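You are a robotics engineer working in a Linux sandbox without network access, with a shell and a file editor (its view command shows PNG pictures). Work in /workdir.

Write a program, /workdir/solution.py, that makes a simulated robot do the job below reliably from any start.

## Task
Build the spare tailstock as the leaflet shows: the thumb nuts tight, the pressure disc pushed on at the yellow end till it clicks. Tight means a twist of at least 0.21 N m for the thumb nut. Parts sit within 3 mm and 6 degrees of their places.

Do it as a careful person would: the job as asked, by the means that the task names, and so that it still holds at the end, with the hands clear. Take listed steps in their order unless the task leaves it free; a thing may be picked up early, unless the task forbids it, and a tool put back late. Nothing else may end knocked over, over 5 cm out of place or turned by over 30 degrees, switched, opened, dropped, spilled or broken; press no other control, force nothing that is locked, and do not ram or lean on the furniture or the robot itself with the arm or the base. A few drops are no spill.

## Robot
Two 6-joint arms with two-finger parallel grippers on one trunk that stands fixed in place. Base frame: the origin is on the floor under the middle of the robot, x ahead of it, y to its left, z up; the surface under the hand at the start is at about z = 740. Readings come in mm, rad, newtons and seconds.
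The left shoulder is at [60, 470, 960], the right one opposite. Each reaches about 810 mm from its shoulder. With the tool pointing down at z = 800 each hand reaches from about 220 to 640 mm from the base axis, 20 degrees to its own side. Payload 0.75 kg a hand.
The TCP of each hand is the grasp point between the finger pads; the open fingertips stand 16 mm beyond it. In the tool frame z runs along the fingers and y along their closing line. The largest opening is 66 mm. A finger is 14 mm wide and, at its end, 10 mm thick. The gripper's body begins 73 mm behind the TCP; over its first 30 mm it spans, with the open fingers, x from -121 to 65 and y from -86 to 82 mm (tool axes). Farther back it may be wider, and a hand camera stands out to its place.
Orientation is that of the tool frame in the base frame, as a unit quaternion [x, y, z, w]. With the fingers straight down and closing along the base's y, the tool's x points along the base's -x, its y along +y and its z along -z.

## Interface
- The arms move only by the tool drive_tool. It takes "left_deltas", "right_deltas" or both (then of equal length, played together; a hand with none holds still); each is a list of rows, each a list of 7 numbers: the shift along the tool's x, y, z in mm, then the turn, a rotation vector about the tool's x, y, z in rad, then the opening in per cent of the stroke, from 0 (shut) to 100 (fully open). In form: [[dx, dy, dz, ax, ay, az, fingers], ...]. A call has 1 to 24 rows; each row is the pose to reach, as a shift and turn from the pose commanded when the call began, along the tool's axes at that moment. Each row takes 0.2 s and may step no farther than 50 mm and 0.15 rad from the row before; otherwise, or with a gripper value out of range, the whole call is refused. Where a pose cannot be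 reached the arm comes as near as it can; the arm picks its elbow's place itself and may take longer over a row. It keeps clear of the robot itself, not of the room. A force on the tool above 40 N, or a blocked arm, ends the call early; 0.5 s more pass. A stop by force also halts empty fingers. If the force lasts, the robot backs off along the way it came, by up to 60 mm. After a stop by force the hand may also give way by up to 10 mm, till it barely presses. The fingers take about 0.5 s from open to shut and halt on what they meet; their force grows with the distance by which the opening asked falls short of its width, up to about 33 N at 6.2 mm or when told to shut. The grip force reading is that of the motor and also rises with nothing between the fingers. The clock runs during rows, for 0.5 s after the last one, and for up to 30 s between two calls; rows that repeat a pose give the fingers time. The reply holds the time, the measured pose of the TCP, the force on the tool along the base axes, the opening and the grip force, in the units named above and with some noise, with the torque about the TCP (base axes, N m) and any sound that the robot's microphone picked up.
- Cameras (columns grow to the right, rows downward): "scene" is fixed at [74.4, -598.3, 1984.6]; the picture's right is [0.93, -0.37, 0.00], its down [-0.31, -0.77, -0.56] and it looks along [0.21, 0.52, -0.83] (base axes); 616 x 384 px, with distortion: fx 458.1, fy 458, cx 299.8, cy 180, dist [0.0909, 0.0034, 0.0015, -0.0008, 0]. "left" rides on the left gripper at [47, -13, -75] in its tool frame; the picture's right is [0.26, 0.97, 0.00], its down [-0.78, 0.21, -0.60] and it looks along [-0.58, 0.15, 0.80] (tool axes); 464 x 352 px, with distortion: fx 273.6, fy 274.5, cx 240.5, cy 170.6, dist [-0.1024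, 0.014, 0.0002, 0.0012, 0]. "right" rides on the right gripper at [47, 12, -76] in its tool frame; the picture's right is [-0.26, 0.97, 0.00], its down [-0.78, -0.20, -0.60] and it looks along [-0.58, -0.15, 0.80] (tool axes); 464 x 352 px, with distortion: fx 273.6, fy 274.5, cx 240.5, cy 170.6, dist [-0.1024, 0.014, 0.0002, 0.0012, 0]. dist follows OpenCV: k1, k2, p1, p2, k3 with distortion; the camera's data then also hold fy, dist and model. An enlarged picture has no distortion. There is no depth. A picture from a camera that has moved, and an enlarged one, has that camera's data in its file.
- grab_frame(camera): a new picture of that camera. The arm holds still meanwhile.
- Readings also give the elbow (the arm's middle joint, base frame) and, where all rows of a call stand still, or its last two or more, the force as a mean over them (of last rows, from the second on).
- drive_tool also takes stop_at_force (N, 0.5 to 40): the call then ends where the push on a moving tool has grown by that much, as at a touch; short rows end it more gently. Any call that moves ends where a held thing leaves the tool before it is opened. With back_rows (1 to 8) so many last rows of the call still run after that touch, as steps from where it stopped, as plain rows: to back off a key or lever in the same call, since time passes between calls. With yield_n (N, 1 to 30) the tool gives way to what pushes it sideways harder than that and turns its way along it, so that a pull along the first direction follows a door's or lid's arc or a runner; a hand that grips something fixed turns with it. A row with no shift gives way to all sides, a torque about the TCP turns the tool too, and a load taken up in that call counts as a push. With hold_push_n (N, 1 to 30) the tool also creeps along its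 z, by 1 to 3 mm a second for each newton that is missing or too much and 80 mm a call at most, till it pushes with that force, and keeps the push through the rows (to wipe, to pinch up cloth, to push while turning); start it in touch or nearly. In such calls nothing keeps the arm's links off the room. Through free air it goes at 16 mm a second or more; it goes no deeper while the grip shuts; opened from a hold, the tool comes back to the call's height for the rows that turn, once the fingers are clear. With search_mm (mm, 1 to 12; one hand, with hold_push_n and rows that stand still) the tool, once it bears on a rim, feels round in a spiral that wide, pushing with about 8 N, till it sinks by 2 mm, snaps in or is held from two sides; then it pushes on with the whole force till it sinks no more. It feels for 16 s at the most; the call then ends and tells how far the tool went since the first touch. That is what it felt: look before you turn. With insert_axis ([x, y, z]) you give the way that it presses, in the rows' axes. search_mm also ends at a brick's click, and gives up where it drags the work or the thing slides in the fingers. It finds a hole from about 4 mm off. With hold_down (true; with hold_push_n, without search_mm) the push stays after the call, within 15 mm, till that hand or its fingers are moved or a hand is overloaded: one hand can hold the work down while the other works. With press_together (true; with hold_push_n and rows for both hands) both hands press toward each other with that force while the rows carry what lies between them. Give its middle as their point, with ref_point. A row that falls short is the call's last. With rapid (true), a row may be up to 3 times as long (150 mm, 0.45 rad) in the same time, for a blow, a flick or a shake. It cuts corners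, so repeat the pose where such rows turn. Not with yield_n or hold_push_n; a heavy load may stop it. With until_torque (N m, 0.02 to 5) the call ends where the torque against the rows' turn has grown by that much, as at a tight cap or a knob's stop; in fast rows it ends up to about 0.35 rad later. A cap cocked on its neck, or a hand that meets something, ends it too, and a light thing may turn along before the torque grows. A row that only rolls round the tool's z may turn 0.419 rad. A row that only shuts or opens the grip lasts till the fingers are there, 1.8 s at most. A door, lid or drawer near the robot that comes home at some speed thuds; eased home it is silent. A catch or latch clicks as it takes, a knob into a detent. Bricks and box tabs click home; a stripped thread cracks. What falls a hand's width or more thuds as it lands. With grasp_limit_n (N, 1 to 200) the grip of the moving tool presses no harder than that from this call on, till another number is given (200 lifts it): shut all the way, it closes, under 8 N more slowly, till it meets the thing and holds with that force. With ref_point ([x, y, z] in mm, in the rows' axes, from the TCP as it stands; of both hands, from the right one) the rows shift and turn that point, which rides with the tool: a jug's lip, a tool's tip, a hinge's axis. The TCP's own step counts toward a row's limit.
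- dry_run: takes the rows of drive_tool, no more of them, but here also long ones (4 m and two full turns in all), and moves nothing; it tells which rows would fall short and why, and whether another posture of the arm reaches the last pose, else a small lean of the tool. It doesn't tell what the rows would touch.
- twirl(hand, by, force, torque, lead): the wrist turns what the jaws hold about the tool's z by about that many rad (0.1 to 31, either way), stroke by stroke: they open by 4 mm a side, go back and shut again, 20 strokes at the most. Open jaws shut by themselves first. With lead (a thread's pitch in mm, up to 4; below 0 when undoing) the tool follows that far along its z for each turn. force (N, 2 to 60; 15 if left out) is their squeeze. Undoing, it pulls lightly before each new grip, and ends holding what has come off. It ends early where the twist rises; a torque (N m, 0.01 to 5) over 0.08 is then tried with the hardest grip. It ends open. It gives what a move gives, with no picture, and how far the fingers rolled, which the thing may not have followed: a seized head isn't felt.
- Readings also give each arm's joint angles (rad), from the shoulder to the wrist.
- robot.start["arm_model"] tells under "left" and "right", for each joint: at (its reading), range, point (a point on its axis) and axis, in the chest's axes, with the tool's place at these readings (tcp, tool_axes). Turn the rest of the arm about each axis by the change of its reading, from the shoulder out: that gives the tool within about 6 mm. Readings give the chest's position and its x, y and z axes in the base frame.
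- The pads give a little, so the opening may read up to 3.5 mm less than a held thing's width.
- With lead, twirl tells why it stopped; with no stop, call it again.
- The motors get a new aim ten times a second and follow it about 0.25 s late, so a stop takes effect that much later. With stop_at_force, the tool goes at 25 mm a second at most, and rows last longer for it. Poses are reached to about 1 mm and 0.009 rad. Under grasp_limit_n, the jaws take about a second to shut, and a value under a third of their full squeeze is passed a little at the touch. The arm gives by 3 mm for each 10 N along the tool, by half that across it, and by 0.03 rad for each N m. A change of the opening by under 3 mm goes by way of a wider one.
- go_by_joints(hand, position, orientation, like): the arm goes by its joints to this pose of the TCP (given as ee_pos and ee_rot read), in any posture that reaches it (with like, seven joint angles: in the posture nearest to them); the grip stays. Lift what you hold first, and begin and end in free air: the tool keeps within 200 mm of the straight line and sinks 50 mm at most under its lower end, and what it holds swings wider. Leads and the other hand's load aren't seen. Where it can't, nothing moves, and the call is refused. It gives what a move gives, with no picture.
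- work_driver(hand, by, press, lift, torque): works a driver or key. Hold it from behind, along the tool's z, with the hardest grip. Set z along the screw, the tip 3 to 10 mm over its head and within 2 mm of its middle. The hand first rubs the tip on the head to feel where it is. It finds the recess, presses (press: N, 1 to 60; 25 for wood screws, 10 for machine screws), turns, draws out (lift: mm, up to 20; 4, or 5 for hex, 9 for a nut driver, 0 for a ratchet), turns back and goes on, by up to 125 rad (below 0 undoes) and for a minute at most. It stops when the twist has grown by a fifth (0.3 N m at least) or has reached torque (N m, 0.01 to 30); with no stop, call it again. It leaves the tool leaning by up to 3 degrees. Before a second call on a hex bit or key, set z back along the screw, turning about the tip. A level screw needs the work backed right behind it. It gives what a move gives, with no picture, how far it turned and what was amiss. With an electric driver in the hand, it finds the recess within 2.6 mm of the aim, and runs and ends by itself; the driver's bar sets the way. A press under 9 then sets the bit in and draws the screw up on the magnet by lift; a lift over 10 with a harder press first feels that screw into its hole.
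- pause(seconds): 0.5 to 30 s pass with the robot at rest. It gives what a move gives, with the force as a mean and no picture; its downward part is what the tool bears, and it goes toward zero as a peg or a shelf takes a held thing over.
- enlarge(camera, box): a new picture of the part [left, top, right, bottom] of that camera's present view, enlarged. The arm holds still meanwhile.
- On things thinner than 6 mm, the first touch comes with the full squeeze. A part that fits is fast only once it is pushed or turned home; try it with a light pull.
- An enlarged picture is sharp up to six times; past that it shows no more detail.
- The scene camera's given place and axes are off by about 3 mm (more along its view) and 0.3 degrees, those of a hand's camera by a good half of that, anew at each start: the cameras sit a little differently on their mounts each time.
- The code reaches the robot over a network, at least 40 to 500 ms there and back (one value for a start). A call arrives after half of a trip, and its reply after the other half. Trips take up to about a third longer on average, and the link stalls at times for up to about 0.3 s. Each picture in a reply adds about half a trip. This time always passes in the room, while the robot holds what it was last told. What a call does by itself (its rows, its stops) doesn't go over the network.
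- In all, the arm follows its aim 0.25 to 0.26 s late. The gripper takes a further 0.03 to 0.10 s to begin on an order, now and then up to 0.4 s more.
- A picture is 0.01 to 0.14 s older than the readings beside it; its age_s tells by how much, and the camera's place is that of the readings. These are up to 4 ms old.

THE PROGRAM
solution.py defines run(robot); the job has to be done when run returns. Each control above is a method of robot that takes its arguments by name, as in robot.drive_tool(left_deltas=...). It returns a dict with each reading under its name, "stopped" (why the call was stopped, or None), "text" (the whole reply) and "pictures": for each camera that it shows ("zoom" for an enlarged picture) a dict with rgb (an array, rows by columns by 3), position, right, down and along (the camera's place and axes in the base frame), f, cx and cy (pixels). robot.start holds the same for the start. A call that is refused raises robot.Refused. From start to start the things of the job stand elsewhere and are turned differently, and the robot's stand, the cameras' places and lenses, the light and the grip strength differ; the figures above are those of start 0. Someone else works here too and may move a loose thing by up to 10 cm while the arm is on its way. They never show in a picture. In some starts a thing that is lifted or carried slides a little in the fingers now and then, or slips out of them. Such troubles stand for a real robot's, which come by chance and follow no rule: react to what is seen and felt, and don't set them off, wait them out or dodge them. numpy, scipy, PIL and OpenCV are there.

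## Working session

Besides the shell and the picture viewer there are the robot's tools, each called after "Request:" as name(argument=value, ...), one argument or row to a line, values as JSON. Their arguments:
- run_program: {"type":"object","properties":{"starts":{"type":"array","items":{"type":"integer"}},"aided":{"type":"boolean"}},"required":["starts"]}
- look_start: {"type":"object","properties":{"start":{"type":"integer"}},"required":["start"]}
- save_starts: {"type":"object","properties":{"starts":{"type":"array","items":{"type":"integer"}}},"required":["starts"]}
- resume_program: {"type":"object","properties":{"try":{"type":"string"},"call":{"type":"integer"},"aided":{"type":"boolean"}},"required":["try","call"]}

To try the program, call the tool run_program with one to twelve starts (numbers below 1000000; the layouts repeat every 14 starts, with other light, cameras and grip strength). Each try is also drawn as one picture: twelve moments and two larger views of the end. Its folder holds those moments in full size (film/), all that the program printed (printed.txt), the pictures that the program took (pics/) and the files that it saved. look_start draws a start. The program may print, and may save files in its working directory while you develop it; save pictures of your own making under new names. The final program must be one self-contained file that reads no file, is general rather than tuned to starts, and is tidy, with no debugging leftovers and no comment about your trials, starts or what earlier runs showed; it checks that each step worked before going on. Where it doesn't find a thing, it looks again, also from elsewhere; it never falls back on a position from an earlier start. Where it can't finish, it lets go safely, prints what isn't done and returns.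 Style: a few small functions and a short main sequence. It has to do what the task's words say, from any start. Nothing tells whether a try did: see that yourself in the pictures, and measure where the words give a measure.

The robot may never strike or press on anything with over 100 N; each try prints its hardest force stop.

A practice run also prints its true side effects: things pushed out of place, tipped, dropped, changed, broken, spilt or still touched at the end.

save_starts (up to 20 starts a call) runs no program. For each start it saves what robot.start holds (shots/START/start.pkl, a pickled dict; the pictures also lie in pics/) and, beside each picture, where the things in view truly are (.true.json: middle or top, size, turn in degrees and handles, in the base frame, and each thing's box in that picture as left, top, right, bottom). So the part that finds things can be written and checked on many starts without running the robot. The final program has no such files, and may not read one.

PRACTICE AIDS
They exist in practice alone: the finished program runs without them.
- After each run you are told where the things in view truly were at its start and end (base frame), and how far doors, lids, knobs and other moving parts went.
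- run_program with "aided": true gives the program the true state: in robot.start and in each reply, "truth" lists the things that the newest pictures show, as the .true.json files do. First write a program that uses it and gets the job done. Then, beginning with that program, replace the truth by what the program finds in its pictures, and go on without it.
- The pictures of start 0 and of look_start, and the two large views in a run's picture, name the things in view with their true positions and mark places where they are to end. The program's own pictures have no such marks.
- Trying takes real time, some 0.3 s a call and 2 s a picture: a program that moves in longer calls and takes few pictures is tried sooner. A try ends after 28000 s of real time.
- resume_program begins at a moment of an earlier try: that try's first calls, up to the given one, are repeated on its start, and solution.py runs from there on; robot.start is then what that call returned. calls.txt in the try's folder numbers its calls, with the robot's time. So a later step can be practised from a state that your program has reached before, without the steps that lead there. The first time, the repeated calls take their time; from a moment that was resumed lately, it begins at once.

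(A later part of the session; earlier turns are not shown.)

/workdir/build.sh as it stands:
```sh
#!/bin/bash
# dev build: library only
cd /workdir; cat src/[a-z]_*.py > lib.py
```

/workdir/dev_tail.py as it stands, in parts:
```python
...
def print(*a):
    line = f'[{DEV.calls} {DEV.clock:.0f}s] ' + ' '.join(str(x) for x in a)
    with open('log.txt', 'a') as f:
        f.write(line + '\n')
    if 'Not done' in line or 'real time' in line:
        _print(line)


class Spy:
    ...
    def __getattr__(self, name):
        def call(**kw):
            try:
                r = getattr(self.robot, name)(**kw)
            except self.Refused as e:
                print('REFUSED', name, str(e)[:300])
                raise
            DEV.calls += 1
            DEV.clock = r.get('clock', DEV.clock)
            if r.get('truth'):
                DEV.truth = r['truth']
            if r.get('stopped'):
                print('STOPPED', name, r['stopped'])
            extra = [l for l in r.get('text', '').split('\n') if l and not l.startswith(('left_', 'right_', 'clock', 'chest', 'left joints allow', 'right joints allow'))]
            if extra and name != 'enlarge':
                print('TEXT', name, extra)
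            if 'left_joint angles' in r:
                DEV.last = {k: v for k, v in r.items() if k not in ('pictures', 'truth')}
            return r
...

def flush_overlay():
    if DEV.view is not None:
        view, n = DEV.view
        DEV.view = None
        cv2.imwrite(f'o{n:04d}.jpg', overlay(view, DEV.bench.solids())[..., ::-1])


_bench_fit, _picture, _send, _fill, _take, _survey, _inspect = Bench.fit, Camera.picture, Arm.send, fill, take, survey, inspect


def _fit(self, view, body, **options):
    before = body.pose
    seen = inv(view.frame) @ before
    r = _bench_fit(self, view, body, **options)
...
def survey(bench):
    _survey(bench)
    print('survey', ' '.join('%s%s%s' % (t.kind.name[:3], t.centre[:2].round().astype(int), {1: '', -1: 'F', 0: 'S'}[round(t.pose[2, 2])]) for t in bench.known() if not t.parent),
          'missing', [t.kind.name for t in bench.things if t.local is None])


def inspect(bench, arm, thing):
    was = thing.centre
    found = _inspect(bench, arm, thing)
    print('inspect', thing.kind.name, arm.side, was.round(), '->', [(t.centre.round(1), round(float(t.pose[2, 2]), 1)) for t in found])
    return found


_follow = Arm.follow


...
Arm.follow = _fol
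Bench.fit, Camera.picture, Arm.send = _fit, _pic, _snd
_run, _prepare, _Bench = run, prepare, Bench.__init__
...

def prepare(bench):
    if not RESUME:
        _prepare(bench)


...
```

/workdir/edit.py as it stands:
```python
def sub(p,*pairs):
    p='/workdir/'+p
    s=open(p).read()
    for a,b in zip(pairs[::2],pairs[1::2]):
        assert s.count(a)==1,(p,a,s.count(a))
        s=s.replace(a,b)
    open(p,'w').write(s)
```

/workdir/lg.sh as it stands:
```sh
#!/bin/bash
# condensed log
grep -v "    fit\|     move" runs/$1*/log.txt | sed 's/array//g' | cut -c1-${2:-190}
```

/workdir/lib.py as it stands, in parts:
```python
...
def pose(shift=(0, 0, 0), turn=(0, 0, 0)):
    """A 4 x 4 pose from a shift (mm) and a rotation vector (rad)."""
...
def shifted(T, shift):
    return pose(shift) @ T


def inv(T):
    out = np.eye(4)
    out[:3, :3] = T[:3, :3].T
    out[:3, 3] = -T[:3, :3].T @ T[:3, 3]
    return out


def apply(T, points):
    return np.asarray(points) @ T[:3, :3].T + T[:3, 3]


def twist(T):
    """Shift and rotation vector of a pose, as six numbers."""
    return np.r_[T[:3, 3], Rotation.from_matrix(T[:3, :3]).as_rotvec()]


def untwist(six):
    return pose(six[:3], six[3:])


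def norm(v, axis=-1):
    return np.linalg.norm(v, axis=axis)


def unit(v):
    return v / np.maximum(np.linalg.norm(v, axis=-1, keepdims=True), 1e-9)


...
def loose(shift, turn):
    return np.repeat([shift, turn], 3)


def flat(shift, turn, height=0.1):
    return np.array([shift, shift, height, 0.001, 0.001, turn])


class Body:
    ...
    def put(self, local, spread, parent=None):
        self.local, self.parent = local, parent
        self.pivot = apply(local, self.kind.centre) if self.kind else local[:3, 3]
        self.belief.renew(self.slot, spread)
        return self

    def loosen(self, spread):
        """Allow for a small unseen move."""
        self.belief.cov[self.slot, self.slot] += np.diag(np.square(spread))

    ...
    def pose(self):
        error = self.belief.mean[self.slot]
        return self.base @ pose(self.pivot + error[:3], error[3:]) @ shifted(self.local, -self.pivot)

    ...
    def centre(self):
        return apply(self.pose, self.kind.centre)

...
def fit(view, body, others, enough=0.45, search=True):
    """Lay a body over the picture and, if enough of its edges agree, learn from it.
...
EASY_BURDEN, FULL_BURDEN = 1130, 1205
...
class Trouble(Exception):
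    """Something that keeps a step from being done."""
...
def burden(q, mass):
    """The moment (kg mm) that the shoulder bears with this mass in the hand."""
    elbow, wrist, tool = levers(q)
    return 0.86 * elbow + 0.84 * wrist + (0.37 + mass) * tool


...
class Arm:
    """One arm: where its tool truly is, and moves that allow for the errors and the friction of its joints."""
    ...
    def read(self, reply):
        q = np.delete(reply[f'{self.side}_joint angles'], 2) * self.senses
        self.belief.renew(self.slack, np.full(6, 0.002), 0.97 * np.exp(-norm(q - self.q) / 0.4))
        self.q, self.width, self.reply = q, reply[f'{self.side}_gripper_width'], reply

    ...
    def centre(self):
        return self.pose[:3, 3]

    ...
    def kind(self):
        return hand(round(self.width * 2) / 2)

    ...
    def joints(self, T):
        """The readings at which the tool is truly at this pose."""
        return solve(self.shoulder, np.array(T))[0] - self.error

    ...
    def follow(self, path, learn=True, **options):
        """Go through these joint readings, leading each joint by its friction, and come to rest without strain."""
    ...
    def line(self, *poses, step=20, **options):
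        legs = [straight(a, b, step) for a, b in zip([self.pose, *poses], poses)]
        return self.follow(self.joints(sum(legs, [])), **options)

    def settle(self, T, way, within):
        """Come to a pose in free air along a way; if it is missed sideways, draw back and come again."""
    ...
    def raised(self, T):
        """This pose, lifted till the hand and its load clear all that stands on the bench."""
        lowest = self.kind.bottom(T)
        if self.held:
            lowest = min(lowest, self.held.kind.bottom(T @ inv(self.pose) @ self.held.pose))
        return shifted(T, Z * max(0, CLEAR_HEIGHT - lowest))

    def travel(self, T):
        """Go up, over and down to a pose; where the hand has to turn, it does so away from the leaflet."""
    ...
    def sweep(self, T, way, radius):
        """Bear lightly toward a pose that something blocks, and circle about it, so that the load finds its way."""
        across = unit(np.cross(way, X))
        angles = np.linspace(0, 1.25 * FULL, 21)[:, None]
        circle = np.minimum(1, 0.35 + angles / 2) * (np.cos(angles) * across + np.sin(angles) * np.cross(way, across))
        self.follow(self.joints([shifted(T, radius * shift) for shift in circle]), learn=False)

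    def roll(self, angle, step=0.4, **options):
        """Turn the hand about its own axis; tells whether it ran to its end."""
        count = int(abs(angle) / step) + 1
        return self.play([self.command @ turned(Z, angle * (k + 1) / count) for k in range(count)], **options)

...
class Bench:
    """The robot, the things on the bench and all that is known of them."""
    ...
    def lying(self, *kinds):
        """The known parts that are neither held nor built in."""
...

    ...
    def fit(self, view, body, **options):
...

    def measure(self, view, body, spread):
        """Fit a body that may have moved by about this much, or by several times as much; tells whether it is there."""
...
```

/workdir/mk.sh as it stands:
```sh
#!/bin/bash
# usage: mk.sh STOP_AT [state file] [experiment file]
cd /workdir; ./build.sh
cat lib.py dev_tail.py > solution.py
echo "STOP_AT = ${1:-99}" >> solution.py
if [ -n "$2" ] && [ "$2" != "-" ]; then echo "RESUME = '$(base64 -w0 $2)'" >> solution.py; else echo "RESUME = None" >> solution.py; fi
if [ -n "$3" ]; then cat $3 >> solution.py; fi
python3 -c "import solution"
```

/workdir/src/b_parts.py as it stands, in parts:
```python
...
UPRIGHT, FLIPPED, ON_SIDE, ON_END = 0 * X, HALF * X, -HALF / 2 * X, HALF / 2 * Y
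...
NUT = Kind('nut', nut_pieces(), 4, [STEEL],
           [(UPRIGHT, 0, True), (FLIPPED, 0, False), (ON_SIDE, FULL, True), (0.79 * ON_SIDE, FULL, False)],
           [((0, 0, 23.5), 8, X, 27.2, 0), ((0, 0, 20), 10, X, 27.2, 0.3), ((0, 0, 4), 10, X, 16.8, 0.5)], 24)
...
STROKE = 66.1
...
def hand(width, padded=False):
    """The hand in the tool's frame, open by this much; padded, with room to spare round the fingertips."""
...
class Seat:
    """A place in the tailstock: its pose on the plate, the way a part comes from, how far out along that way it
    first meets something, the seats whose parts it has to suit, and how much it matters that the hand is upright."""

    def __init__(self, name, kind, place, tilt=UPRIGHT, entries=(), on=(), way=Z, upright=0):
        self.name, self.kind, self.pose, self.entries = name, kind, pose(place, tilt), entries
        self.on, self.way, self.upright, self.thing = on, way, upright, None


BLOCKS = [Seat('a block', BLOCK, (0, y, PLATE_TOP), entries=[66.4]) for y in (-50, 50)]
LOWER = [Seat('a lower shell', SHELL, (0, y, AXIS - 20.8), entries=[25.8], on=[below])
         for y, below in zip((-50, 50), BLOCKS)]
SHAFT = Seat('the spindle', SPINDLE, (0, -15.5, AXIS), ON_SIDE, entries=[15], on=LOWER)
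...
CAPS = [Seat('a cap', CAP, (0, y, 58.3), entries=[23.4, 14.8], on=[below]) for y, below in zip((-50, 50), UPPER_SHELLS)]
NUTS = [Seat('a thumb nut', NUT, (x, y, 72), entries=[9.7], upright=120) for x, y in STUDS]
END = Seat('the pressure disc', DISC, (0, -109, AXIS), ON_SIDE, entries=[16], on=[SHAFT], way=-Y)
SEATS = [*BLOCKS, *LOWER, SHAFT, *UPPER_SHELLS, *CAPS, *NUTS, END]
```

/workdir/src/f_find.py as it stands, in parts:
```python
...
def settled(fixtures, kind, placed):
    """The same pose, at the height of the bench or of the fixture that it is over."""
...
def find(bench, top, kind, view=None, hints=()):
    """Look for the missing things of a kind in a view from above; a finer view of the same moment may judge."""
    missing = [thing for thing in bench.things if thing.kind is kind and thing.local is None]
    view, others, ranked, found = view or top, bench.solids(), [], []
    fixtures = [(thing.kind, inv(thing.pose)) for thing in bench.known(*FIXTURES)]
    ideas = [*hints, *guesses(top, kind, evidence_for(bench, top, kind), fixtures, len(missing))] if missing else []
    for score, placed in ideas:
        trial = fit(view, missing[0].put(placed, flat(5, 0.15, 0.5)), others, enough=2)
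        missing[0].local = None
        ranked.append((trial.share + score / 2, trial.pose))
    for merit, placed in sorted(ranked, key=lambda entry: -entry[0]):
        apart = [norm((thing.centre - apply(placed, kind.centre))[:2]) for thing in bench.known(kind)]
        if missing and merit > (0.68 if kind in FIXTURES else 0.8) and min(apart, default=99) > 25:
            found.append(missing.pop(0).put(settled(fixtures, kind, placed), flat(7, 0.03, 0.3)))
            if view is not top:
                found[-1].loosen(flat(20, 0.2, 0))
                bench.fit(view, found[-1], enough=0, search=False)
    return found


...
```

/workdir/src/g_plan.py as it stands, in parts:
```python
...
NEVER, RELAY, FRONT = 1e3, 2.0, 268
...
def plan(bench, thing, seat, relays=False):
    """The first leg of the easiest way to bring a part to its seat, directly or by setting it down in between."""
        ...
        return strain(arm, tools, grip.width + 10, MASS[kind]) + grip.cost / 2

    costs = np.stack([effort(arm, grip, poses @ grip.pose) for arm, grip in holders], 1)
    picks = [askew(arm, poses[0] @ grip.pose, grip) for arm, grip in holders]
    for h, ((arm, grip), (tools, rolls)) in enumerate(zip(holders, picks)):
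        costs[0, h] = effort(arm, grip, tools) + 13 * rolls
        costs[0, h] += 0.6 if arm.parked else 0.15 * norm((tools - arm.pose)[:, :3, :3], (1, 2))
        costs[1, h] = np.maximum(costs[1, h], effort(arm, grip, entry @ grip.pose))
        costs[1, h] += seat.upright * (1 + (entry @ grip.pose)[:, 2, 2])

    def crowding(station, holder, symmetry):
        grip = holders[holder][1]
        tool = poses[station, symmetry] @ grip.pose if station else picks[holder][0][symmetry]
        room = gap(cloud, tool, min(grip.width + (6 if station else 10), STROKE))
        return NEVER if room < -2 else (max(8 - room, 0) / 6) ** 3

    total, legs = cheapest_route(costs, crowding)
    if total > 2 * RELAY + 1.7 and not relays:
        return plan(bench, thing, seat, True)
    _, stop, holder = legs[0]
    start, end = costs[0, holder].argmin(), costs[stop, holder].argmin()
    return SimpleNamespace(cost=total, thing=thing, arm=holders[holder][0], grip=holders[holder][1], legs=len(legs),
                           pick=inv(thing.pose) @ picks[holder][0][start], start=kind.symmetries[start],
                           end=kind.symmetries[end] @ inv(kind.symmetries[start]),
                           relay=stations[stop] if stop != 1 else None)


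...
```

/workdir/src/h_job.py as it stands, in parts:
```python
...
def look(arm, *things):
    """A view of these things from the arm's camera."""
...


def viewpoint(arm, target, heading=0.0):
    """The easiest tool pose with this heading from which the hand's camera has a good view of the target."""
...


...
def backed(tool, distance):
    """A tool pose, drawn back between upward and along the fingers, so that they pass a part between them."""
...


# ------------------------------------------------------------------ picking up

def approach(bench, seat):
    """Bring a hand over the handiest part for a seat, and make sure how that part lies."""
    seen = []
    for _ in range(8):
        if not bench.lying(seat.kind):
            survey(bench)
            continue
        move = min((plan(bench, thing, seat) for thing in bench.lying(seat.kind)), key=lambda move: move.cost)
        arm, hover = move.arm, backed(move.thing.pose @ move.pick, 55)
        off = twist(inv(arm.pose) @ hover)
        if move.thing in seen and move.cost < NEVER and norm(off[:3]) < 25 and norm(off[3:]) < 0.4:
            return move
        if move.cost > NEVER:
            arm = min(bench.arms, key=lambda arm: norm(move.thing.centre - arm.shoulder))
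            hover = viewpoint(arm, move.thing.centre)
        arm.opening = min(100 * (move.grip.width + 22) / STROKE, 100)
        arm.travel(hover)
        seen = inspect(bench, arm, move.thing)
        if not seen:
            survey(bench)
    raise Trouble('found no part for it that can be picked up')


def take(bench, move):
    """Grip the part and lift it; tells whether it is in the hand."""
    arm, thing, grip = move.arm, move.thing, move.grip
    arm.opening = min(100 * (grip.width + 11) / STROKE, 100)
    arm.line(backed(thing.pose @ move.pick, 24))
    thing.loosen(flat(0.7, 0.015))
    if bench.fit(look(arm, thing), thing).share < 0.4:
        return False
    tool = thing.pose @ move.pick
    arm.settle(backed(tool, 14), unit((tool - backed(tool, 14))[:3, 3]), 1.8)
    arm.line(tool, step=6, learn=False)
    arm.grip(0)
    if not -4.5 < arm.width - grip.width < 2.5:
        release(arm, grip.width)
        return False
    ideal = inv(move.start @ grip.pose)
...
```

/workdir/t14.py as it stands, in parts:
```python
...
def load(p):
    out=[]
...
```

```bash
cd /workdir; python3 - <<'E'
from edit import sub
sub('src/b_parts.py',
'''    """A place in the tailstock: its pose on the plate, the way a part comes from, how far out along that way it
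    first meets something, the seats whose parts it has to suit, and how much it matters that the hand is upright."""

    def __init__(self, name, kind, place, tilt=UPRIGHT, entries=(), on=(), way=Z, upright=0):
        self.name, self.kind, self.pose, self.entries = name, kind, pose(place, tilt), entries
        self.on, self.way, self.upright, self.thing = on, way, upright, None
''','''    """A place in the tailstock: its pose on the plate, the way a part comes from, how far out along that way the
    part meets something, how far it slides on by itself, and the seats whose parts it has to suit."""

    def __init__(self, name, kind, place, tilt=UPRIGHT, way=Z, entries=(), home=2.5, on=()):
        self.name, self.kind, self.pose, self.way = name, kind, pose(place, tilt), way
        self.entries, self.home, self.on, self.thing = entries, home, on, None
''',
"entries=[9.7], upright=120)","entries=[9.7], home=8.8)",
"entries=[16], on=[SHAFT], way=-Y)","-Y, entries=[16], home=9, on=[SHAFT])")
sub('src/g_plan.py',
'''        costs[1, h] += seat.upright * (1 + (entry @ grip.pose)[:, 2, 2])
''','''        if kind is NUT:
            costs[1, h] += 120 * (1 + (entry @ grip.pose)[:, 2, 2]) + 0.1 * abs(arm.joints(entry @ grip.pose)[:, 5] + 2)
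''',
'''                           relay=stations[stop] if stop != 1 else None)''','''                           origin=thing.pose, relay=stations[stop] if stop != 1 else None)''')
sub('src/f_find.py',
'''            found.append(missing.pop(0).put(settled(fixtures, kind, placed), flat(7, 0.03, 0.3)))
''','''            resting = settled(fixtures, kind, placed)
            found.append(missing.pop(0).put(resting if placed[2, 3] < resting[2, 3] + 6 else placed, flat(7, 0.03, 0.3)))
''')
s=open('src/h_job.py').read()
s=s[:s.index('# ------------------------------------------------------------------ picking up')]+'''# ------------------------------------------------------------------ picking up

def approach(bench, seat):
    """Bring a hand over the handiest part for a seat, and make sure how that part lies."""
    seen, last = [], np.eye(4)
    for _ in range(8):
        if not bench.lying(seat.kind):
            survey(bench)
            continue
        move = min((plan(bench, thing, seat) for thing in bench.lying(seat.kind)), key=lambda move: move.cost)
        arm, hover = move.arm, backed(move.thing.pose @ move.pick, 58)
        hover = shifted(hover, min(0.4 * seat.kind.radius, 25) * hover[:3, 0] * [1, 1, 0])
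        off = twist(inv(last) @ hover)
        if move.thing in seen and move.cost < NEVER and not arm.parked and norm(off[:3]) < 25 and norm(off[3:]) < 0.4:
            return move
        if move.cost > NEVER:
            arm = min(bench.arms, key=lambda arm: norm(move.thing.centre - arm.shoulder))
            hover = viewpoint(arm, move.thing.centre)
        arm.opening = min(100 * (move.grip.width + 22) / STROKE, 100)
        arm.travel(hover)
        seen, last = inspect(bench, arm, move.thing), hover
        if not seen:
            survey(bench)
    raise Trouble('found no part for it that can be picked up')


def take(bench, move):
    """Grip the part and lift it; tells whether it is in the hand."""
    arm, thing, grip = move.arm, move.thing, move.grip
    arm.opening = min(100 * (grip.width + 11) / STROKE, 100)
    arm.line(backed(thing.pose @ move.pick, 24))
    if not bench.measure(look(arm, thing), thing, flat(0.8, 0.015)):
        return False
    move.origin, tool = thing.pose, thing.pose @ move.pick
    arm.settle(backed(tool, 14), unit((tool - backed(tool, 14))[:3, 3]), 1.8)
    arm.line(tool, step=6, learn=False)
    arm.grip(0)
    if not -4.5 < arm.width - grip.width < 2.5:
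        release(arm, grip.width)
        return False
    off = twist(pose(-grip.pad) @ inv(arm.pose) @ thing.pose @ move.start @ grip.pose @ pose(grip.pad))
    local = pose(grip.pad) @ untwist(off * [1, 0, 1, 0, 1, 0]) @ pose(-grip.pad) @ inv(grip.pose) @ inv(move.start)
    arm.held = thing.put(local, [0.5, 0.25, 0.5, 0.008, 0.01, 0.008], arm)
    if burden(arm.q, arm.mass) > EASY_BURDEN + 30:
        arm.follow(heave(bench, arm), learn=False)
    else:
        arm.line(shifted(arm.pose, 30 * Z), step=8)
    return True


def release(arm, width):
    """Open the fingers and draw back."""
    arm.held = None
    arm.grip(width + 8)
    arm.line(backed(arm.pose, 45), step=12)


def still_held(bench, arm, view):
    """Measure anew how the part sits in the hand, since it may slide."""
    return bench.measure(view, arm.held, np.array([1, 0.03, 1, 0.001, 0.03, 0.001]))


# ------------------------------------------------------------------ putting in place

def seat_pose(bench, seat):
    """Where a part belongs, given how the parts that it has to suit sit on the plate."""
    errors = [seat_error(bench, below, below.thing) for below in seat.on]
    x, y, _, _, _, yaw = np.mean(errors, 0) if errors else np.zeros(6)
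    place = seat.pose[:3, 3]
    return bench.plate.pose @ pose(place + [x, y, 0], Z * yaw * (len(errors) == 1)) @ pose(-place) @ seat.pose


def seat_error(bench, seat, thing):
    """How far a part is shifted and turned from its seat, in the plate's axes."""
    T = inv(bench.plate.pose) @ thing.pose @ thing.kind.symmetries
    nearest = T[np.sum(T[:, :3, :3] * seat.pose[:3, :3], (1, 2)).argmax()]
    return np.r_[(nearest - seat.pose)[:3, 3], twist(nearest @ inv(seat.pose))[3:]]


def in_seat(bench, seat, thing, within):
    error = seat_error(bench, seat, thing)
    return error[:3] @ seat.way < within and norm(np.cross(error[:3], seat.way)) < 2.8


def sight(bench, arm, seat):
    """A view from the hand in which the plate and the parts at a seat have been measured."""
    view = look(arm)
    for other in (bench.plate, *[below.thing for below in seat.on]):
        bench.fit(view, other)
    return view


def mount(bench, move, seat):
    """Carry the held part to its seat and slide it on; tells whether it got there."""
    arm, thing, way = move.arm, move.thing, bench.plate.pose[:3, :3] @ seat.way

    def tool(out):
        return shifted(seat_pose(bench, seat) @ move.end, way * out) @ inv(thing.pose) @ arm.pose

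    def passes(entry):
        for radius in (0, 3.5, 5):
            if radius:
                arm.sweep(tool(entry - 6), way, radius)
            arm.line(tool(entry - 6), step=4 if entry > 3 else 7, learn=False)
            if (thing.pose - seat_pose(bench, seat))[:3, 3] @ way < max(entry - 2.5, seat.home):
                return True
        return False

    for attempt in range(3):
        if attempt == 0 or arm.adrift:
            arm.travel(arm.raised(tool(0) @ pose(-170 * Z)))
            still_held(bench, arm, sight(bench, arm, seat))
            arm.line(tool(seat.entries[0] + 30))
        arm.line(tool(seat.entries[0] + 12), step=6)
        if still_held(bench, arm, sight(bench, arm, seat)):
            arm.settle(tool(seat.entries[0] + 4), -way, 1.0)
            if all(map(passes, (*seat.entries, seat.home))) and still_held(bench, arm, sight(bench, arm, seat)):
                if in_seat(bench, seat, thing, seat.home):
                    return True
            arm.line(tool(seat.entries[0] + 8), step=6, learn=False)
    return False


def set_down(bench, move, place):
    """Stand the held part on the bench, for another grip or the other hand."""
    arm, thing = move.arm, move.thing

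    def tool(out):
        return shifted(place, Z * out) @ inv(thing.pose) @ arm.pose

    arm.travel(tool(20))
    still_held(bench, arm, look(arm, thing))
    arm.line(tool(8), step=6)
    arm.line(tool(-2), step=3, learn=False)
    thing.put(shifted(place, (thing.pose - place)[:3, 3] * [1, 1, 0]), flat(2, 0.03))
    release(arm, move.grip.width)


def tighten(bench, move, seat):
    """Turn a nut down its stud, stroke by stroke, till it is tight."""
    arm, thing = move.arm, move.thing
    for stroke in range(14):
        done = not arm.roll(2.6 - arm.q[5], until_torque=0.3)
        tell('turned', bench, move, seat)
        if done:
            break
        arm.grip(move.grip.width + 8)
        arm.roll(-2.4 - arm.q[5])
        thing.loosen([0.1, 0.1, 2, 0, 0, 0])
        bench.fit(sight(bench, arm, seat), thing)
        tell('open', bench, move, seat)
        goal = shifted(arm.pose, apply(thing.pose, 31.5 * Z) - arm.centre)
        arm.line(goal, learn=False)
        arm.grip(0)
        tell('shut', bench, move, seat)
    return done


def press(bench, move, seat):
    """Push the disc along the spindle till it clicks."""
    arm, way = move.arm, bench.plate.pose[:3, :3] @ seat.way
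    start = arm.pose
    for depth in range(4, 40, 4):
        arm.line(shifted(start, -depth * way), step=3, learn=False)
        still_held(bench, arm, sight(bench, arm, seat))
        tell(f'pushed {depth}', bench, move, seat)
        if 'click' in arm.reply['text'] or arm.reply['stopped']:
            break
    arm.line(arm.pose, learn=False)
    return True


def fasten(bench, move, seat):
    """Make the mounted part fast as its kind needs, let go, and tell whether it sits as it should."""
    arm, thing = move.arm, move.thing
    fast = seat is not END or press(bench, move, seat)
    arm.held = None
    thing.put(inv(bench.plate.pose) @ thing.pose, loose(0.5, 0.01), bench.plate)
    fast = fast and (seat not in NUTS or tighten(bench, move, seat))
    release(arm, move.grip.width)
    return bench.measure(sight(bench, arm, seat), thing, loose(0.5, 0.01)) and fast and in_seat(bench, seat, thing, 2.5)


def fill(bench, seat):
    """Bring a part to a seat."""
    for _ in range(10):
        move = approach(bench, seat)
        try:
            if not take(bench, move):
                continue
            if move.relay is not None:
                set_down(bench, move, move.relay @ move.end)
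            elif not mount(bench, move, seat):
                set_down(bench, move, move.origin)
            elif fasten(bench, move, seat):
                seat.thing = move.thing
                return
            else:
                move.thing.put(move.thing.pose, loose(2, 0.03))
        except Slipped:
            move.arm.held = move.thing.local = move.thing.parent = None
            survey(bench)
    raise Trouble('it does not go into its place')


'''+s[s.index('def prepare('):]
open('src/h_job.py','w').write(s)
sub('dev_tail.py','''_follow = Arm.follow
''','''def tell(w, bench, move, seat):
    arm = move.arm
    print('  ' + w, seat_error(bench, seat, move.thing) * [1, 1, 1, 57, 57, 57], 'tool', (inv(bench.plate.pose) @ arm.pose)[:3, 3] - seat.pose[:3, 3], 'q6 %.2f' % arm.q[5], 'w', arm.width, 'F', arm.reply[arm.side + '_wrist_force'], arm.reply[arm.side + '_moment'])


_mount, _fasten, _sweep, _heave = mount, fasten, Arm.sweep, heave


def mount(bench, move, seat):
    r = _mount(bench, move, seat)
    tell(f'mounted {r}', bench, move, seat)
    return r


def fasten(bench, move, seat):
    r = _fasten(bench, move, seat)
    tell(f'SEATED {r}', bench, move, seat)
    return r


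def heave(bench, arm):
    path = _heave(bench, arm)
    print('  heave', round(burden(arm.q, arm.mass)), '->', round(burden(path[-1], arm.mass)), len(path))
    return path


def _swp(self, T, way, radius):
    print('  sweep', radius, 'short', ((self.pose - T)[:3, 3]).round(1))
    _sweep(self, T, way, radius)


Arm.sweep = _swp
_follow = Arm.follow
''',"""not l.startswith(('left_', 'right_', 'clock', 'chest',""","""not l.startswith(('stops so far', 'stopped', 'left_', 'right_', 'clock', 'chest',""",
"""    flush_overlay()
    return _send(self, commands, **options)""","""    flush_overlay()
    return _send(self, commands, **options)


_regain = Arm.regain_command


def _reg(self):
    flush_overlay()
    _regain(self)


Arm.regain_command = _reg""","Camera.picture, Arm.send, fill","Camera.picture, Arm.play, fill","Camera.picture, Arm.send = ","Camera.picture, Arm.play = ")
E
cat > e4.py <<'E'
def EXPERIMENT(robot):
    bench = Bench(robot)
    prepare(bench)
    CAPS[0].on = [BLOCKS[0]]
    if bench.plate.centre[0] < 0: return
    import builtins
    if abs(bench.plate.centre[1] - PY) < 15:
        fill(bench, BLOCKS[0]); fill(bench, CAPS[0]); fill(bench, NUTS[3])
        move = approach(bench, NUTS[2])
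    else:
        for seat in [*BLOCKS, *LOWER, SHAFT, END]:
            fill(bench, seat)
E
python3 - <<'E'
import pickle
for i in range(14): print(i,[T[:2,3].round() for n,T in pickle.load(open(f'/workdir/tmp/layout{i}.pkl','rb')) if n=='plate'],end='; ')
E
```

```text
0 [array([440., 144.])]; 1 [array([439.,  92.])]; 2 [array([440.,  -3.])]; 3 [array([444., 146.])]; 4 [array([439., 201.])]; 5 [array([398., 146.])]; 6 [array([390., 157.])]; 7 [array([446., 206.])]; 8 [array([397., 152.])]; 9 [array([447.,   2.])]; 10 [array([386.,  -7.])]; 11 [array([445.,  85.])]; 12 [array([445., 147.])]; 13 [array([388.,  44.])]; 
```

```bash
cd /workdir; sed -i 's/PY/144/; s/move = approach(bench, NUTS\[2\])/fill(bench, NUTS[2])/' e4.py; ./mk.sh 99 - e4.py
```

```text
(no output)
```

Request:
run_program(
  starts=[0,2,13],
)

```text
start 0: the program ran to its end; ended at 684 s after 270 calls; force stops 0; side effects: none; picture: runs/023_start0/film.png
truly, at the start (base frame, mm): 
truly, at the end (base frame, mm): 
[270 684s] real time 630

start 2: the program ran to its end; ended at 657 s after 330 calls; force stops 2, the hardest at 40 N; side effects: none; picture: runs/023_start2/film.png
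truly, at the start (base frame, mm): 
truly, at the end (base frame, mm): 
Traceback (most recent call last):
  File "solution.py", line 1712, in run
    EXPERIMENT(Spy(robot)) if EXPERIMENT else _run(Spy(robot))
    ~~~~~~~~~~^^^^^^^^^^^^
  File "solution.py", line 1734, in EXPERIMENT
    fill(bench, seat)
    ~~~~^^^^^^^^^^^^^
  File "solution.py", line 1615, in fill
    return _fill(bench, seat)
  File "solution.py", line 1429, in fill
    move = approach(bench, seat)
  File "solution.py", line 1266, in approach
    raise Trouble('found no part for it that can be picked up')
<run_path>.Trouble: found no part for it that can be picked up

[330 655s] real time 722

start 13: the program ran to its end; ended at 400 s after 195 calls; force stops 2, the hardest at 40 N; side effects: none; picture: runs/023_start13/film.png
truly, at the start (base frame, mm): 
truly, at the end (base frame, mm): 
[195 400s] real time 408
```

```bash
cd /workdir; ./lg.sh 023_start0 200 | sed -n '/thumb nut/,$p' | head -90
```

```text
[98 224s] ===== 12 a thumb nut real 211 errors [-0.2  0.  -0.1  0.   0.2 -3. ] [-0.7 -0.1 -0.3  1.4  2.   0.1]
[103 254s] inspect nut right [ 330. -147.  763.] -> [(([ 326.3, -143.9,  762.5]), 1.0)]
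[105 275s] inspect nut right [ 311. -323.  754.] -> [(([ 306.4, -321.2,  753.5]), 1.0)]
[105 275s] take nut right at [ 306. -321.  754.] tool z [ 0.04 -0.08 -1.  ] cost 4.1 relay [290.  50. 740.]
[111 301s]   taken True width 26.9 of 27.2
[122 344s] inspect nut left [290.  50. 754.] -> [(([289.3,  50.4, 753.5]), 1.0)]
[122 344s] take nut left at [289.  50. 754.] tool z [-0.  0. -1.] cost 2.1 relay None
[128 368s]   taken True width 26.0 of 27.2
[138 386s]   mounted True [ 0.27  0.31  7.38  0.34 -0.18 -0.07] tool [ 0.06 -0.04 39.49] q6 -1.32 w 26.0 F [-4.8, 5.4, 2.8] [-0.05, -0.26, 0.02]
[139 389s]   turned [ 0.27  0.31  7.38  0.34 -0.18 -0.07] tool [ 0.48  0.11 38.91] q6 2.58 w 26.0 F [-6.0, 7.6, -1.2] [-0.54, -0.14, 0.04]
[142 394s]   open [ 0.18  0.4   7.17  0.5  -0.16 -0.05] tool [ 1.34 -0.68 38.98] q6 -2.39 w 34.7 F [-0.6, 1.2, 0.7] [0.21, 0.17, 0.04]
[144 397s]   shut [ 0.18  0.4   7.17  0.5  -0.16 -0.05] tool [-0.5  -1.73 37.91] q6 -2.39 w 26.1 F [-2.2, 1.5, -0.9] [-0.18, 0.14, 0.04]
[145 400s]   turned [ 0.18  0.4   7.17  0.5  -0.16 -0.05] tool [ 1.24 -0.21 37.52] q6 2.58 w 26.0 F [-1.1, 0.2, 0.8] [-0.48, -0.19, 0.06]
[148 405s]   open [ 0.07  0.42  5.96  0.39  0.04 -0.01] tool [ 1.12  0.32 38.25] q6 -2.38 w 35.0 F [-0.6, 0.9, -1.6] [-0.16, -0.18, -0.02]
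[150 408s]   shut [ 0.07  0.42  5.96  0.39  0.04 -0.01] tool [-0.04  0.09 37.7 ] q6 -2.39 w 25.8 F [-3.4, 4.5, 0.2] [-0.07, -0.16, 0.03]
[151 411s]   turned [ 0.07  0.42  5.96  0.39  0.04 -0.01] tool [ 0.1  -0.36 37.53] q6 2.59 w 26.2 F [5.9, -6.5, 4.2] [0.15, 0.35, -0.02]
[154 416s]   open [ 0.01  0.45  5.04  0.38  0.14 -0.01] tool [ 0.93 -0.78 37.9 ] q6 -2.39 w 34.7 F [4.7, -5.5, 0.7] [0.32, 0.19, 0.0]
[156 419s]   shut [ 0.01  0.45  5.04  0.38  0.14 -0.01] tool [ 0.36 -0.26 35.7 ] q6 -2.39 w 26.3 F [5.7, -7.4, 1.1] [0.33, 0.28, -0.04]
[157 422s]   turned [ 0.01  0.45  5.04  0.38  0.14 -0.01] tool [ 0.97 -0.3  35.65] q6 2.58 w 26.0 F [-2.1, 2.9, -0.4] [0.09, 0.28, 0.05]
[160 427s]   open [-0.    0.46  3.9   0.31  0.23 -0.02] tool [ 0.04  0.64 36.24] q6 -2.38 w 35.0 F [-4.1, 5.9, -1.9] [-0.04, -0.1, -0.07]
[162 430s]   shut [-0.    0.46  3.9   0.31  0.23 -0.02] tool [ 0.45  0.15 35.78] q6 -2.39 w 26.1 F [-2.5, 2.8, 0.3] [-0.01, -0.09, -0.01]
[163 433s]   turned [-0.    0.46  3.9   0.31  0.23 -0.02] tool [-0.02  0.31 34.95] q6 2.59 w 25.8 F [-4.0, 5.8, -1.1] [0.14, 0.17, -0.01]
[166 438s]   open [ 0.03  0.47  2.73  0.31  0.21 -0.01] tool [ 0.55  0.28 35.64] q6 -2.40 w 34.9 F [-1.9, 3.2, -0.5] [0.11, 0.0, -0.03]
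[168 441s]   shut [ 0.03  0.47  2.73  0.31  0.21 -0.01] tool [ 0.42 -0.17 34.59] q6 -2.40 w 26.2 F [-5.6, 6.5, -0.4] [-0.34, -0.17, 0.04]
[169 444s]   turned [ 0.03  0.47  2.73  0.31  0.21 -0.01] tool [ 0.1   0.23 33.2 ] q6 2.59 w 26.2 F [-2.8, 3.5, 1.1] [0.2, 0.02, -0.01]
[172 449s]   open [ 0.04  0.47  2.03  0.34  0.21 -0.03] tool [ 0.35  0.26 34.26] q6 -2.38 w 35.1 F [-1.7, 3.0, -1.7] [0.06, -0.02, -0.01]
[174 452s]   shut [ 0.04  0.47  2.03  0.34  0.21 -0.03] tool [ 0.56 -0.09 34.27] q6 -2.38 w 26.3 F [-2.1, -0.4, -0.1] [0.02, -0.13, 0.02]
[175 456s]   turned [ 0.04  0.47  2.03  0.34  0.21 -0.03] tool [ 0.64 -0.1  33.18] q6 2.59 w 26.0 F [0.3, 0.0, 0.7] [0.17, 0.11, 0.0]
[178 460s]   open [ 0.05  0.48  0.92  0.36  0.22 -0.02] tool [ 1.08 -0.01 34.1 ] q6 -2.39 w 34.9 F [1.7, -0.8, -0.8] [-0.14, -0.02, 0.01]
[180 463s]   shut [ 0.05  0.48  0.92  0.36  0.22 -0.02] tool [ 0.1   0.   32.22] q6 -2.39 w 26.0 F [-0.1, 0.0, 0.1] [-0.18, -0.02, -0.01]
[181 466s] STOPPED drive_tool stopped in row 13 (left hand): the torque grew by the amount asked; the commanded pose is now the measured one
[181 466s]   turned [ 0.05  0.48  0.92  0.36  0.22 -0.02] tool [-0.11  0.51 31.52] q6 1.73 w 26.7 F [-3.8, 4.5, -0.2] [-0.1, -0.25, -0.01]
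[184 470s]   SEATED True [0.04 0.63 0.64 0.34 0.25 0.  ] tool [ 1.98 -0.95 86.99] q6 1.70 w 34.9 F [0.2, -1.4, -1.3] [0.1, -0.03, 0.04]
[184 470s] ===== 11 a thumb nut real 440 errors [-0.1 -0.1  0.  -0.1  0.2 -3.1] [-0.7  0.1 -0.7  1.4  2.4 -0.1]
[190 501s] inspect nut right [ 326. -144.  763.] -> [(([ 326.8, -143.7,  762.5]), 1.0)]
[190 501s] take nut right at [ 327. -144.  763.] tool z [ 0.07  0.05 -1.  ] cost 4.4 relay [290.  50. 740.]
[196 519s]   taken True width 27.3 of 27.2
[208 561s] inspect nut left [291.  50. 754.] -> [(([289.5,  49.6, 753.5]), 1.0)]
[208 561s] take nut left at [289.  50. 754.] tool z [-0.  0. -1.] cost 2.3 relay None
[214 581s]   taken True width 26.6 of 27.2
[224 600s]   mounted True [ 0.73  0.31  7.17  0.23 -0.55 -0.04] tool [ 0.05 -0.17 38.74] q6 -1.19 w 26.0 F [-0.2, -0.7, 4.7] [0.05, -0.26, 0.0]
[225 603s]   turned [ 0.73  0.31  7.17  0.23 -0.55 -0.04] tool [ 1.03  0.35 38.09] q6 2.59 w 26.0 F [13.1, -10.2, 7.4] [0.03, 0.45, 0.01]
[228 608s]   open [ 0.51  0.26  6.9   0.26 -0.42 -0.03] tool [ 0.67 -1.17 36.07] q6 -2.38 w 35.1 F [8.3, -7.5, 1.0] [0.16, 0.14, 0.01]
[230 611s]   shut [ 0.51  0.26  6.9   0.26 -0.42 -0.03] tool [ 0.5   0.16 35.15] q6 -2.38 w 26.2 F [-7.4, 5.2, -0.8] [-0.31, -0.19, 0.01]
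[231 614s]   turned [ 0.51  0.26  6.9   0.26 -0.42 -0.03] tool [ 0.27 -0.02 34.48] q6 2.59 w 25.8 F [-4.9, 4.5, -0.7] [-0.25, -0.25, 0.0]
[234 619s]   open [ 0.41  0.23  5.75  0.22 -0.37 -0.04] tool [-0.37  0.07 35.06] q6 -2.39 w 34.8 F [6.7, -6.6, -0.4] [0.27, 0.19, -0.05]
[236 622s]   shut [ 0.41  0.23  5.75  0.22 -0.37 -0.04] tool [ 0.04 -0.02 36.85] q6 -2.39 w 26.5 F [-1.2, 0.8, 0.1] [-0.03, 0.19, 0.02]
[237 625s]   turned [ 0.41  0.23  5.75  0.22 -0.37 -0.04] tool [-0.07 -0.04 37.09] q6 2.59 w 25.8 F [-4.0, 3.1, -0.1] [0.12, 0.32, 0.03]
[240 630s]   open [ 0.3   0.16  4.74  0.06 -0.29 -0.01] tool [ 0.73  0.19 37.1 ] q6 -2.39 w 34.9 F [5.0, -4.1, 0.3] [0.13, 0.29, -0.02]
[242 633s]   shut [ 0.3   0.16  4.74  0.06 -0.29 -0.01] tool [ 0.75  0.11 35.66] q6 -2.39 w 26.0 F [-7.3, 6.2, 0.4] [-0.24, -0.22, 0.04]
[243 636s]   turned [ 0.3   0.16  4.74  0.06 -0.29 -0.01] tool [ 0.29  0.4  34.76] q6 2.58 w 26.0 F [-4.6, 4.5, 0.6] [0.1, 0.31, 0.05]
[246 641s]   open [ 0.26  0.17  3.99  0.01 -0.21 -0.05] tool [ 0.87 -0.59 37.09] q6 -2.39 w 34.6 F [1.5, -1.9, -0.7] [-0.15, -0.1, 0.01]
[248 644s]   shut [ 0.26  0.17  3.99  0.01 -0.21 -0.05] tool [ 0.19 -0.26 32.71] q6 -2.39 w 26.0 F [9.2, -8.0, 0.4] [0.33, 0.37, 0.01]
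[249 648s]   turned [ 0.26  0.17  3.99  0.01 -0.21 -0.05] tool [ 0.88  0.85 32.69] q6 2.59 w 26.0 F [-5.7, 4.7, -0.7] [-0.25, 0.03, 0.08]
[252 652s]   open [ 0.19  0.2   2.77 -0.   -0.14 -0.11] tool [ 0.04  0.7  33.62] q6 -2.39 w 34.8 F [-6.8, 6.0, -1.9] [-0.08, 0.05, 0.03]
[254 656s]   shut [ 0.19  0.2   2.77 -0.   -0.14 -0.11] tool [ 0.88  0.44 35.65] q6 -2.39 w 26.0 F [1.5, -1.1, -0.3] [0.19, 0.39, 0.04]
[255 659s]   turned [ 0.19  0.2   2.77 -0.   -0.14 -0.11] tool [-0.14  0.25 33.62] q6 2.59 w 26.3 F [2.8, -1.5, -0.7] [-0.03, 0.39, 0.07]
[258 664s]   open [ 0.16  0.15  1.62 -0.1  -0.07 -0.14] tool [ 0.25 -0.03 34.31] q6 -2.38 w 34.7 F [-10.7, 9.3, -2.0] [-0.16, -0.24, 0.02]
[260 667s]   shut [ 0.16  0.15  1.62 -0.1  -0.07 -0.14] tool [ 0.28 -0.06 33.47] q6 -2.39 w 26.5 F [3.3, -2.4, 2.1] [0.0, 0.35, -0.02]
[261 670s]   turned [ 0.16  0.15  1.62 -0.1  -0.07 -0.14] tool [ 1.48  0.32 32.73] q6 2.59 w 26.0 F [-5.0, 3.4, 0.3] [0.05, 0.37, 0.08]
[264 674s]   open [ 0.08  0.17  0.72 -0.12  0.04 -0.12] tool [ 1.29 -0.58 34.4 ] q6 -2.39 w 34.9 F [-0.1, -0.2, -0.9] [-0.06, -0.03, 0.04]
[266 678s]   shut [ 0.08  0.17  0.72 -0.12  0.04 -0.12] tool [ 0.5   0.06 30.74] q6 -2.39 w 26.1 F [-9.9, 8.6, 0.8] [-0.26, -0.35, 0.01]
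[267 681s] STOPPED drive_tool stopped in row 13 (left hand): the torque grew by the amount asked; the commanded pose is now the measured one
[267 681s]   turned [ 0.08  0.17  0.72 -0.12  0.04 -0.12] tool [ 0.47  0.23 29.54] q6 1.96 w 26.8 F [7.6, -6.5, 1.5] [0.23, 0.32, 0.06]
[270 684s]   SEATED True [ 0.33  0.29  0.4  -0.12  0.1  -0.09] tool [ 1.87 -1.52 85.98] q6 1.90 w 35.3 F [-3.2, 2.1, -2.6] [-0.17, -0.31, 0.0]
[270 684s] real time 630
```

```bash
cd /workdir; ./lg.sh 023_start13 260 | tail -32; echo;  ./lg.sh 023_start2 230 | sed -n '/the spindle/,$p' | head -40
```

```text
[107 230s]   mounted True [ 1.27 -1.1   0.53  0.14 -0.11 -0.34] tool [ 1.59 -1.32 16.69] q6 -0.98 w 37.0 F [7.3, -13.2, 2.0] [0.17, 0.03, 0.02]
[110 234s]   SEATED True [ 1.13 -1.16  0.45  0.21  0.31 -0.38] tool [-2.01 -2.46 58.6 ] q6 -0.98 w 45.1 F [7.3, -11.1, -1.8] [0.15, 0.0, 0.02]
[110 234s] ===== 3 a lower shell real 245 errors [ 0.6  0.  -0.5 -2.7  1.2 -1.7] [ 0.2 -0.4  0.6 -0.4  0.5  0.7]
[112 244s] inspect shell left [475. 394. 750.] -> [(([477.8, 406.2, 763. ]), 0.0)]
[114 253s] inspect shell left [478. 406. 763.] -> [(([479.3, 399.5, 750.4]), 1.0)]
[116 264s] inspect shell left [479. 399. 750.] -> [(([476.7, 400.2, 750.4]), 1.0)]
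[116 264s] take shell left at [477. 400. 750.] tool z [ 0. -0. -1.] cost 2.0 relay None
[122 277s]   taken True width 36.9 of 37.2
[132 293s]   mounted True [-0.41 -1.27  0.44 -0.14  0.18  0.21] tool [-0.16 -1.37 18.38] q6 -0.81 w 36.9 F [-1.7, 1.0, 0.7] [-0.07, -0.15, -0.03]
[135 297s]   SEATED True [-0.35 -1.35  0.46 -0.17  0.4   0.13] tool [ 0.12 -1.37 63.62] q6 -0.81 w 44.8 F [7.3, -8.6, 0.9] [0.21, 0.19, -0.01]
[135 297s] ===== 4 the spindle real 311 errors [ 0.7  0.  -0.3 -2.6  1.2 -1.8] [ 0.3 -0.4  0.6 -0.4  0.5  0.6]
[137 304s] inspect spindle left [548. 111. 773.] -> [(([549.2, 115. , 773.1]), 0.0)]
[137 304s] take spindle left at [549. 115. 773.] tool z [ 0.47 -0.22 -0.85] cost 3.9 relay None
[143 315s]   taken True width 19.3 of 20
[151 329s]   sweep 3.5 short [ 1.9 -1.6  9.5]
[154 335s]   mounted True [ 1.21 -1.8  -0.44 -0.05 -0.24  0.04] tool [1.09 6.63 8.96] q6 -2.36 w 19.3 F [4.3, -3.7, -1.6] [0.09, 0.29, -0.07]
[157 339s]   SEATED True [ 0.36 -1.58 -0.36  0.34 -0.15  0.22] tool [ 0.83 11.09 51.95] q6 -2.36 w 28.4 F [-2.6, 4.0, -3.7] [-0.09, -0.09, 0.01]
[157 339s] ===== 13 the pressure disc real 346 errors [ 0.7  0.1 -0.4 -2.6  1.2 -1.7] [ 0.2 -0.4  0.6 -0.4  0.6  0.6]
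[162 357s] inspect disc right [532. -48. 777.] -> [(([533.1, -45.4, 777.1]), -0.0)]
[162 357s] take disc right at [533. -45. 777.] tool z [ 0.36  0.22 -0.91] cost 2.5 relay None
[168 367s]   taken True width 54.6 of 56
[179 383s]   mounted True [ 1.88 -6.66  0.14 -0.19  0.08  0.32] tool [  1.99 -12.39   7.7 ] q6 2.21 w 54.6 F [2.6, 3.2, -2.1] [-0.08, 0.03, 0.06]
[181 385s]   pushed 4 [ 2.04 -3.42  0.25 -0.37  0.14  0.61] tool [ 2.18 -9.13  7.84] q6 2.21 w 54.6 F [-2.7, -1.9, -2.6] [-0.15, 0.1, 0.1]
[183 387s]   pushed 8 [ 2.9  -0.45  0.05 -0.13  0.17  0.55] tool [ 3.03 -6.19  7.62] q6 2.21 w 54.6 F [-2.0, -1.9, -1.6] [0.16, -0.17, -0.05]
[184 389s] TEXT drive_tool ['heard: snap']
[185 389s]   pushed 12 [ 2.69  1.54  0.13 -0.19  0.48  0.82] tool [ 2.89 -4.13  7.67] q6 2.22 w 54.6 F [-2.3, -3.5, 0.7] [-0.1, 0.2, 0.18]
[187 391s]   pushed 16 [ 2.8   1.95  0.11 -0.15  0.49  0.93] tool [ 3.01 -3.68  7.54] q6 2.23 w 54.6 F [-2.2, -7.8, 2.3] [-0.06, 0.26, 0.16]
[189 393s]   pushed 20 [ 3.07  2.15 -0.13 -0.17  0.54  0.86] tool [ 3.29 -3.28  7.13] q6 2.24 w 54.6 F [-11.6, -20.1, 6.7] [-0.04, -0.31, 0.12]
[190 395s] STOPPED drive_tool stopped in row 5 (right hand): the force on the tool passed its limit at 40 N (the readings are from after the stop); the commanded pose is now the measured one
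[191 395s]   pushed 24 [ 3.08  2.06  0.38 -0.14  0.82  0.99] tool [ 3.34 -3.26  7.56] q6 2.25 w 54.6 F [1.5, 0.6, 4.0] [0.15, -0.31, -0.02]
[195 400s]   SEATED True [ 2.26  1.74  0.82 -0.33  1.02  0.91] tool [ 9.76 -4.38 60.69] q6 2.26 w 63.8 F [4.8, 4.7, -0.7] [-0.28, 0.21, 0.11]
[195 400s] real time 408

[186 421s] ===== 4 the spindle real 419 errors [-0.9  0.   0.4  2.1 -0.6  1.1] [-0.9  0.2 -0.2  1.5  1.9 -4. ]
[188 431s] inspect spindle left [572.  10. 773.] -> [(([573.1,   8. , 772.9]), -0.0)]
[188 431s] take spindle left at [573.   8. 773.] tool z [ 0.29 -0.74 -0.61] cost 25.0 relay None
[194 445s]   heave 1279 -> 1138 20
[196 454s]   taken True width 19.6 of 20
[205 470s]   mounted True [ 1.12 -0.83 -0.26  0.59 -0.4  -0.1 ] tool [ 1.05 12.41  4.99] q6 1.67 w 19.6 F [-7.1, 5.9, -2.5] [-0.19, -0.03, -0.02]
[208 475s]   SEATED True [ 0.85 -1.08 -0.42 -0.3  -0.38 -0.82] tool [ 0.38 30.07 45.44] q6 1.62 w 28.0 F [9.4, -7.0, -2.0] [0.0, 0.16, -0.29]
[208 475s] ===== 13 the pressure disc real 473 errors [-0.9 -0.1  0.5  1.9 -0.8  0.9] [-0.8  0.2 -0.2  1.4  1.9 -3.9]
[212 490s] inspect disc right [ 564. -150.  777.] -> [(([ 561.3, -150.2,  777.1]), -0.0)]
[212 490s] take disc right at [ 561. -150.  777.] tool z [ 0.18  0.07 -0.98] cost 2.1 relay None
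[218 502s]   taken True width 55.4 of 56
[227 516s]   mounted True [ 1.41 -2.89 -0.21  0.94 -0.13 -0.85] tool [ 1.29 -7.3  11.94] q6 -0.79 w 55.4 F [9.1, 8.3, 0.6] [-0.13, 0.27, 0.05]
[228 518s] TEXT drive_tool ['heard: snap']
[229 518s]   pushed 4 [ 1.53  0.47  0.17  0.97 -0.2  -0.48] tool [ 1.43 -3.91 12.29] q6 -0.79 w 55.4 F [5.5, 4.3, -0.7] [-0.29, 0.31, 0.1]
[231 521s]   pushed 8 [ 1.58  1.6   0.21  0.27 -0.07 -0.3 ] tool [ 1.52 -2.69 12.35] q6 -0.79 w 55.2 F [-11.0, -11.7, -1.0] [0.01, -0.22, 0.22]
[233 523s]   pushed 12 [ 1.78  1.77  0.05  0.06  0.29 -0.28] tool [ 1.81 -2.35 12.22] q6 -0.78 w 55.2 F [-4.4, -8.8, 5.2] [-0.42, 0.36, 0.23]
[235 526s]   pushed 16 [ 1.84  2.02 -0.39  0.09  0.32 -0.64] tool [ 1.87 -0.78 11.26] q6 -0.77 w 55.2 F [-1.0, -5.2, 5.4] [-0.19, 0.27, 0.27]
[237 529s]   pushed 20 [ 2.1   2.34 -0.72  0.12  0.32 -0.49] tool [2.18 1.87 9.79] q6 -0.76 w 55.0 F [-6.0, -11.0, 4.4] [-0.18, 0.13, 0.23]
[239 532s]   pushed 24 [ 2.12  2.24 -0.61  0.04  0.74 -0.62] tool [2.31 4.32 8.8 ] q6 -0.76 w 55.0 F [-14.9, -20.5, 0.2] [0.11, -0.16, 0.12]
[240 535s] STOPPED drive_tool stopped in row 8 (right hand): the held thing left the tool; the commanded pose is now the measured one
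[241 535s]   pushed 28 [ 1.57 20.42  1.45  2.05 -0.11 -0.63] tool [ 1.62 22.17 10.93] q6 -0.74 w 32.7 F [-2.6, -1.1, 1.3] [0.02, -0.15, -0.02]
[245 541s]   SEATED False [ 2.39 19.94  1.15  1.95 -0.36 -0.68] tool [ 6.   20.67 61.12] q6 -0.72 w 63.9 F [2.8, 1.5, -1.3] [-0.26, 0.16, 0.0]
[249 546s] inspect disc right [439. -89. 794.] -> []
[260 556s] survey pla[437  -2] spi[570 -34] nut[ 336 -282] cap[ 451 -458] cap[301 -91] she[ 554 -379]F she[ 418 -316]F nut[ 273 -228] nut[ 286 -334] nut[ 315 -286] nut[ 413 -163] missing ['disc']
[270 571s] survey pla[437  -2] spi[570 -34] nut[ 336 -282] cap[ 451 -458] cap[301 -91] she[ 418 -316]F she[ 554 -379]F nut[ 273 -228] nut[ 286 -334] nut[ 315 -286] nut[ 413 -163] missing ['disc']
[280 584s] survey pla[437  -2] spi[570 -34] nut[ 336 -282] cap[ 451 -458] cap[301 -91] she[ 418 -316]F she[ 554 -379]F nut[ 273 -228] nut[ 286 -334] nut[ 315 -286] nut[ 413 -163] missing ['disc']
[290 598s] survey pla[437  -2] spi[570 -34] nut[ 336 -282] cap[ 451 -458] cap[301 -91] she[ 418 -316]F she[ 554 -379]F nut[ 273 -228] nut[ 286 -334] nut[ 315 -286] nut[ 413 -163] missing ['disc']
[300 614s] survey pla[437  -2] spi[570 -34] nut[ 336 -282] cap[ 451 -458] cap[301 -91] she[ 418 -316]F she[ 554 -379]F nut[ 273 -228] nut[ 286 -334] nut[ 315 -286] nut[ 413 -163] missing ['disc']
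[310 627s] survey pla[437  -2] spi[570 -34] nut[ 336 -282] cap[ 451 -458] cap[301 -91] she[ 554 -379]F she[ 418 -316]F nut[ 273 -228] nut[ 286 -334] nut[ 316 -286] nut[ 413 -163] missing ['disc']
[320 642s] survey pla[437  -2] spi[570 -34] nut[ 336 -282] cap[ 451 -458] cap[301 -91] she[ 554 -379]F she[ 418 -316]F nut[ 273 -228] nut[ 286 -334] nut[ 315 -286] nut[ 413 -163] missing ['disc']
[330 655s] survey pla[437  -2] spi[570 -34] nut[ 336 -282] cap[ 451 -458] cap[301 -91] she[ 418 -316]F she[ 554 -379]F nut[ 273 -228] nut[ 286 -334] nut[ 315 -286] nut[ 413 -163] missing ['disc']
[330 655s] real time 722
```

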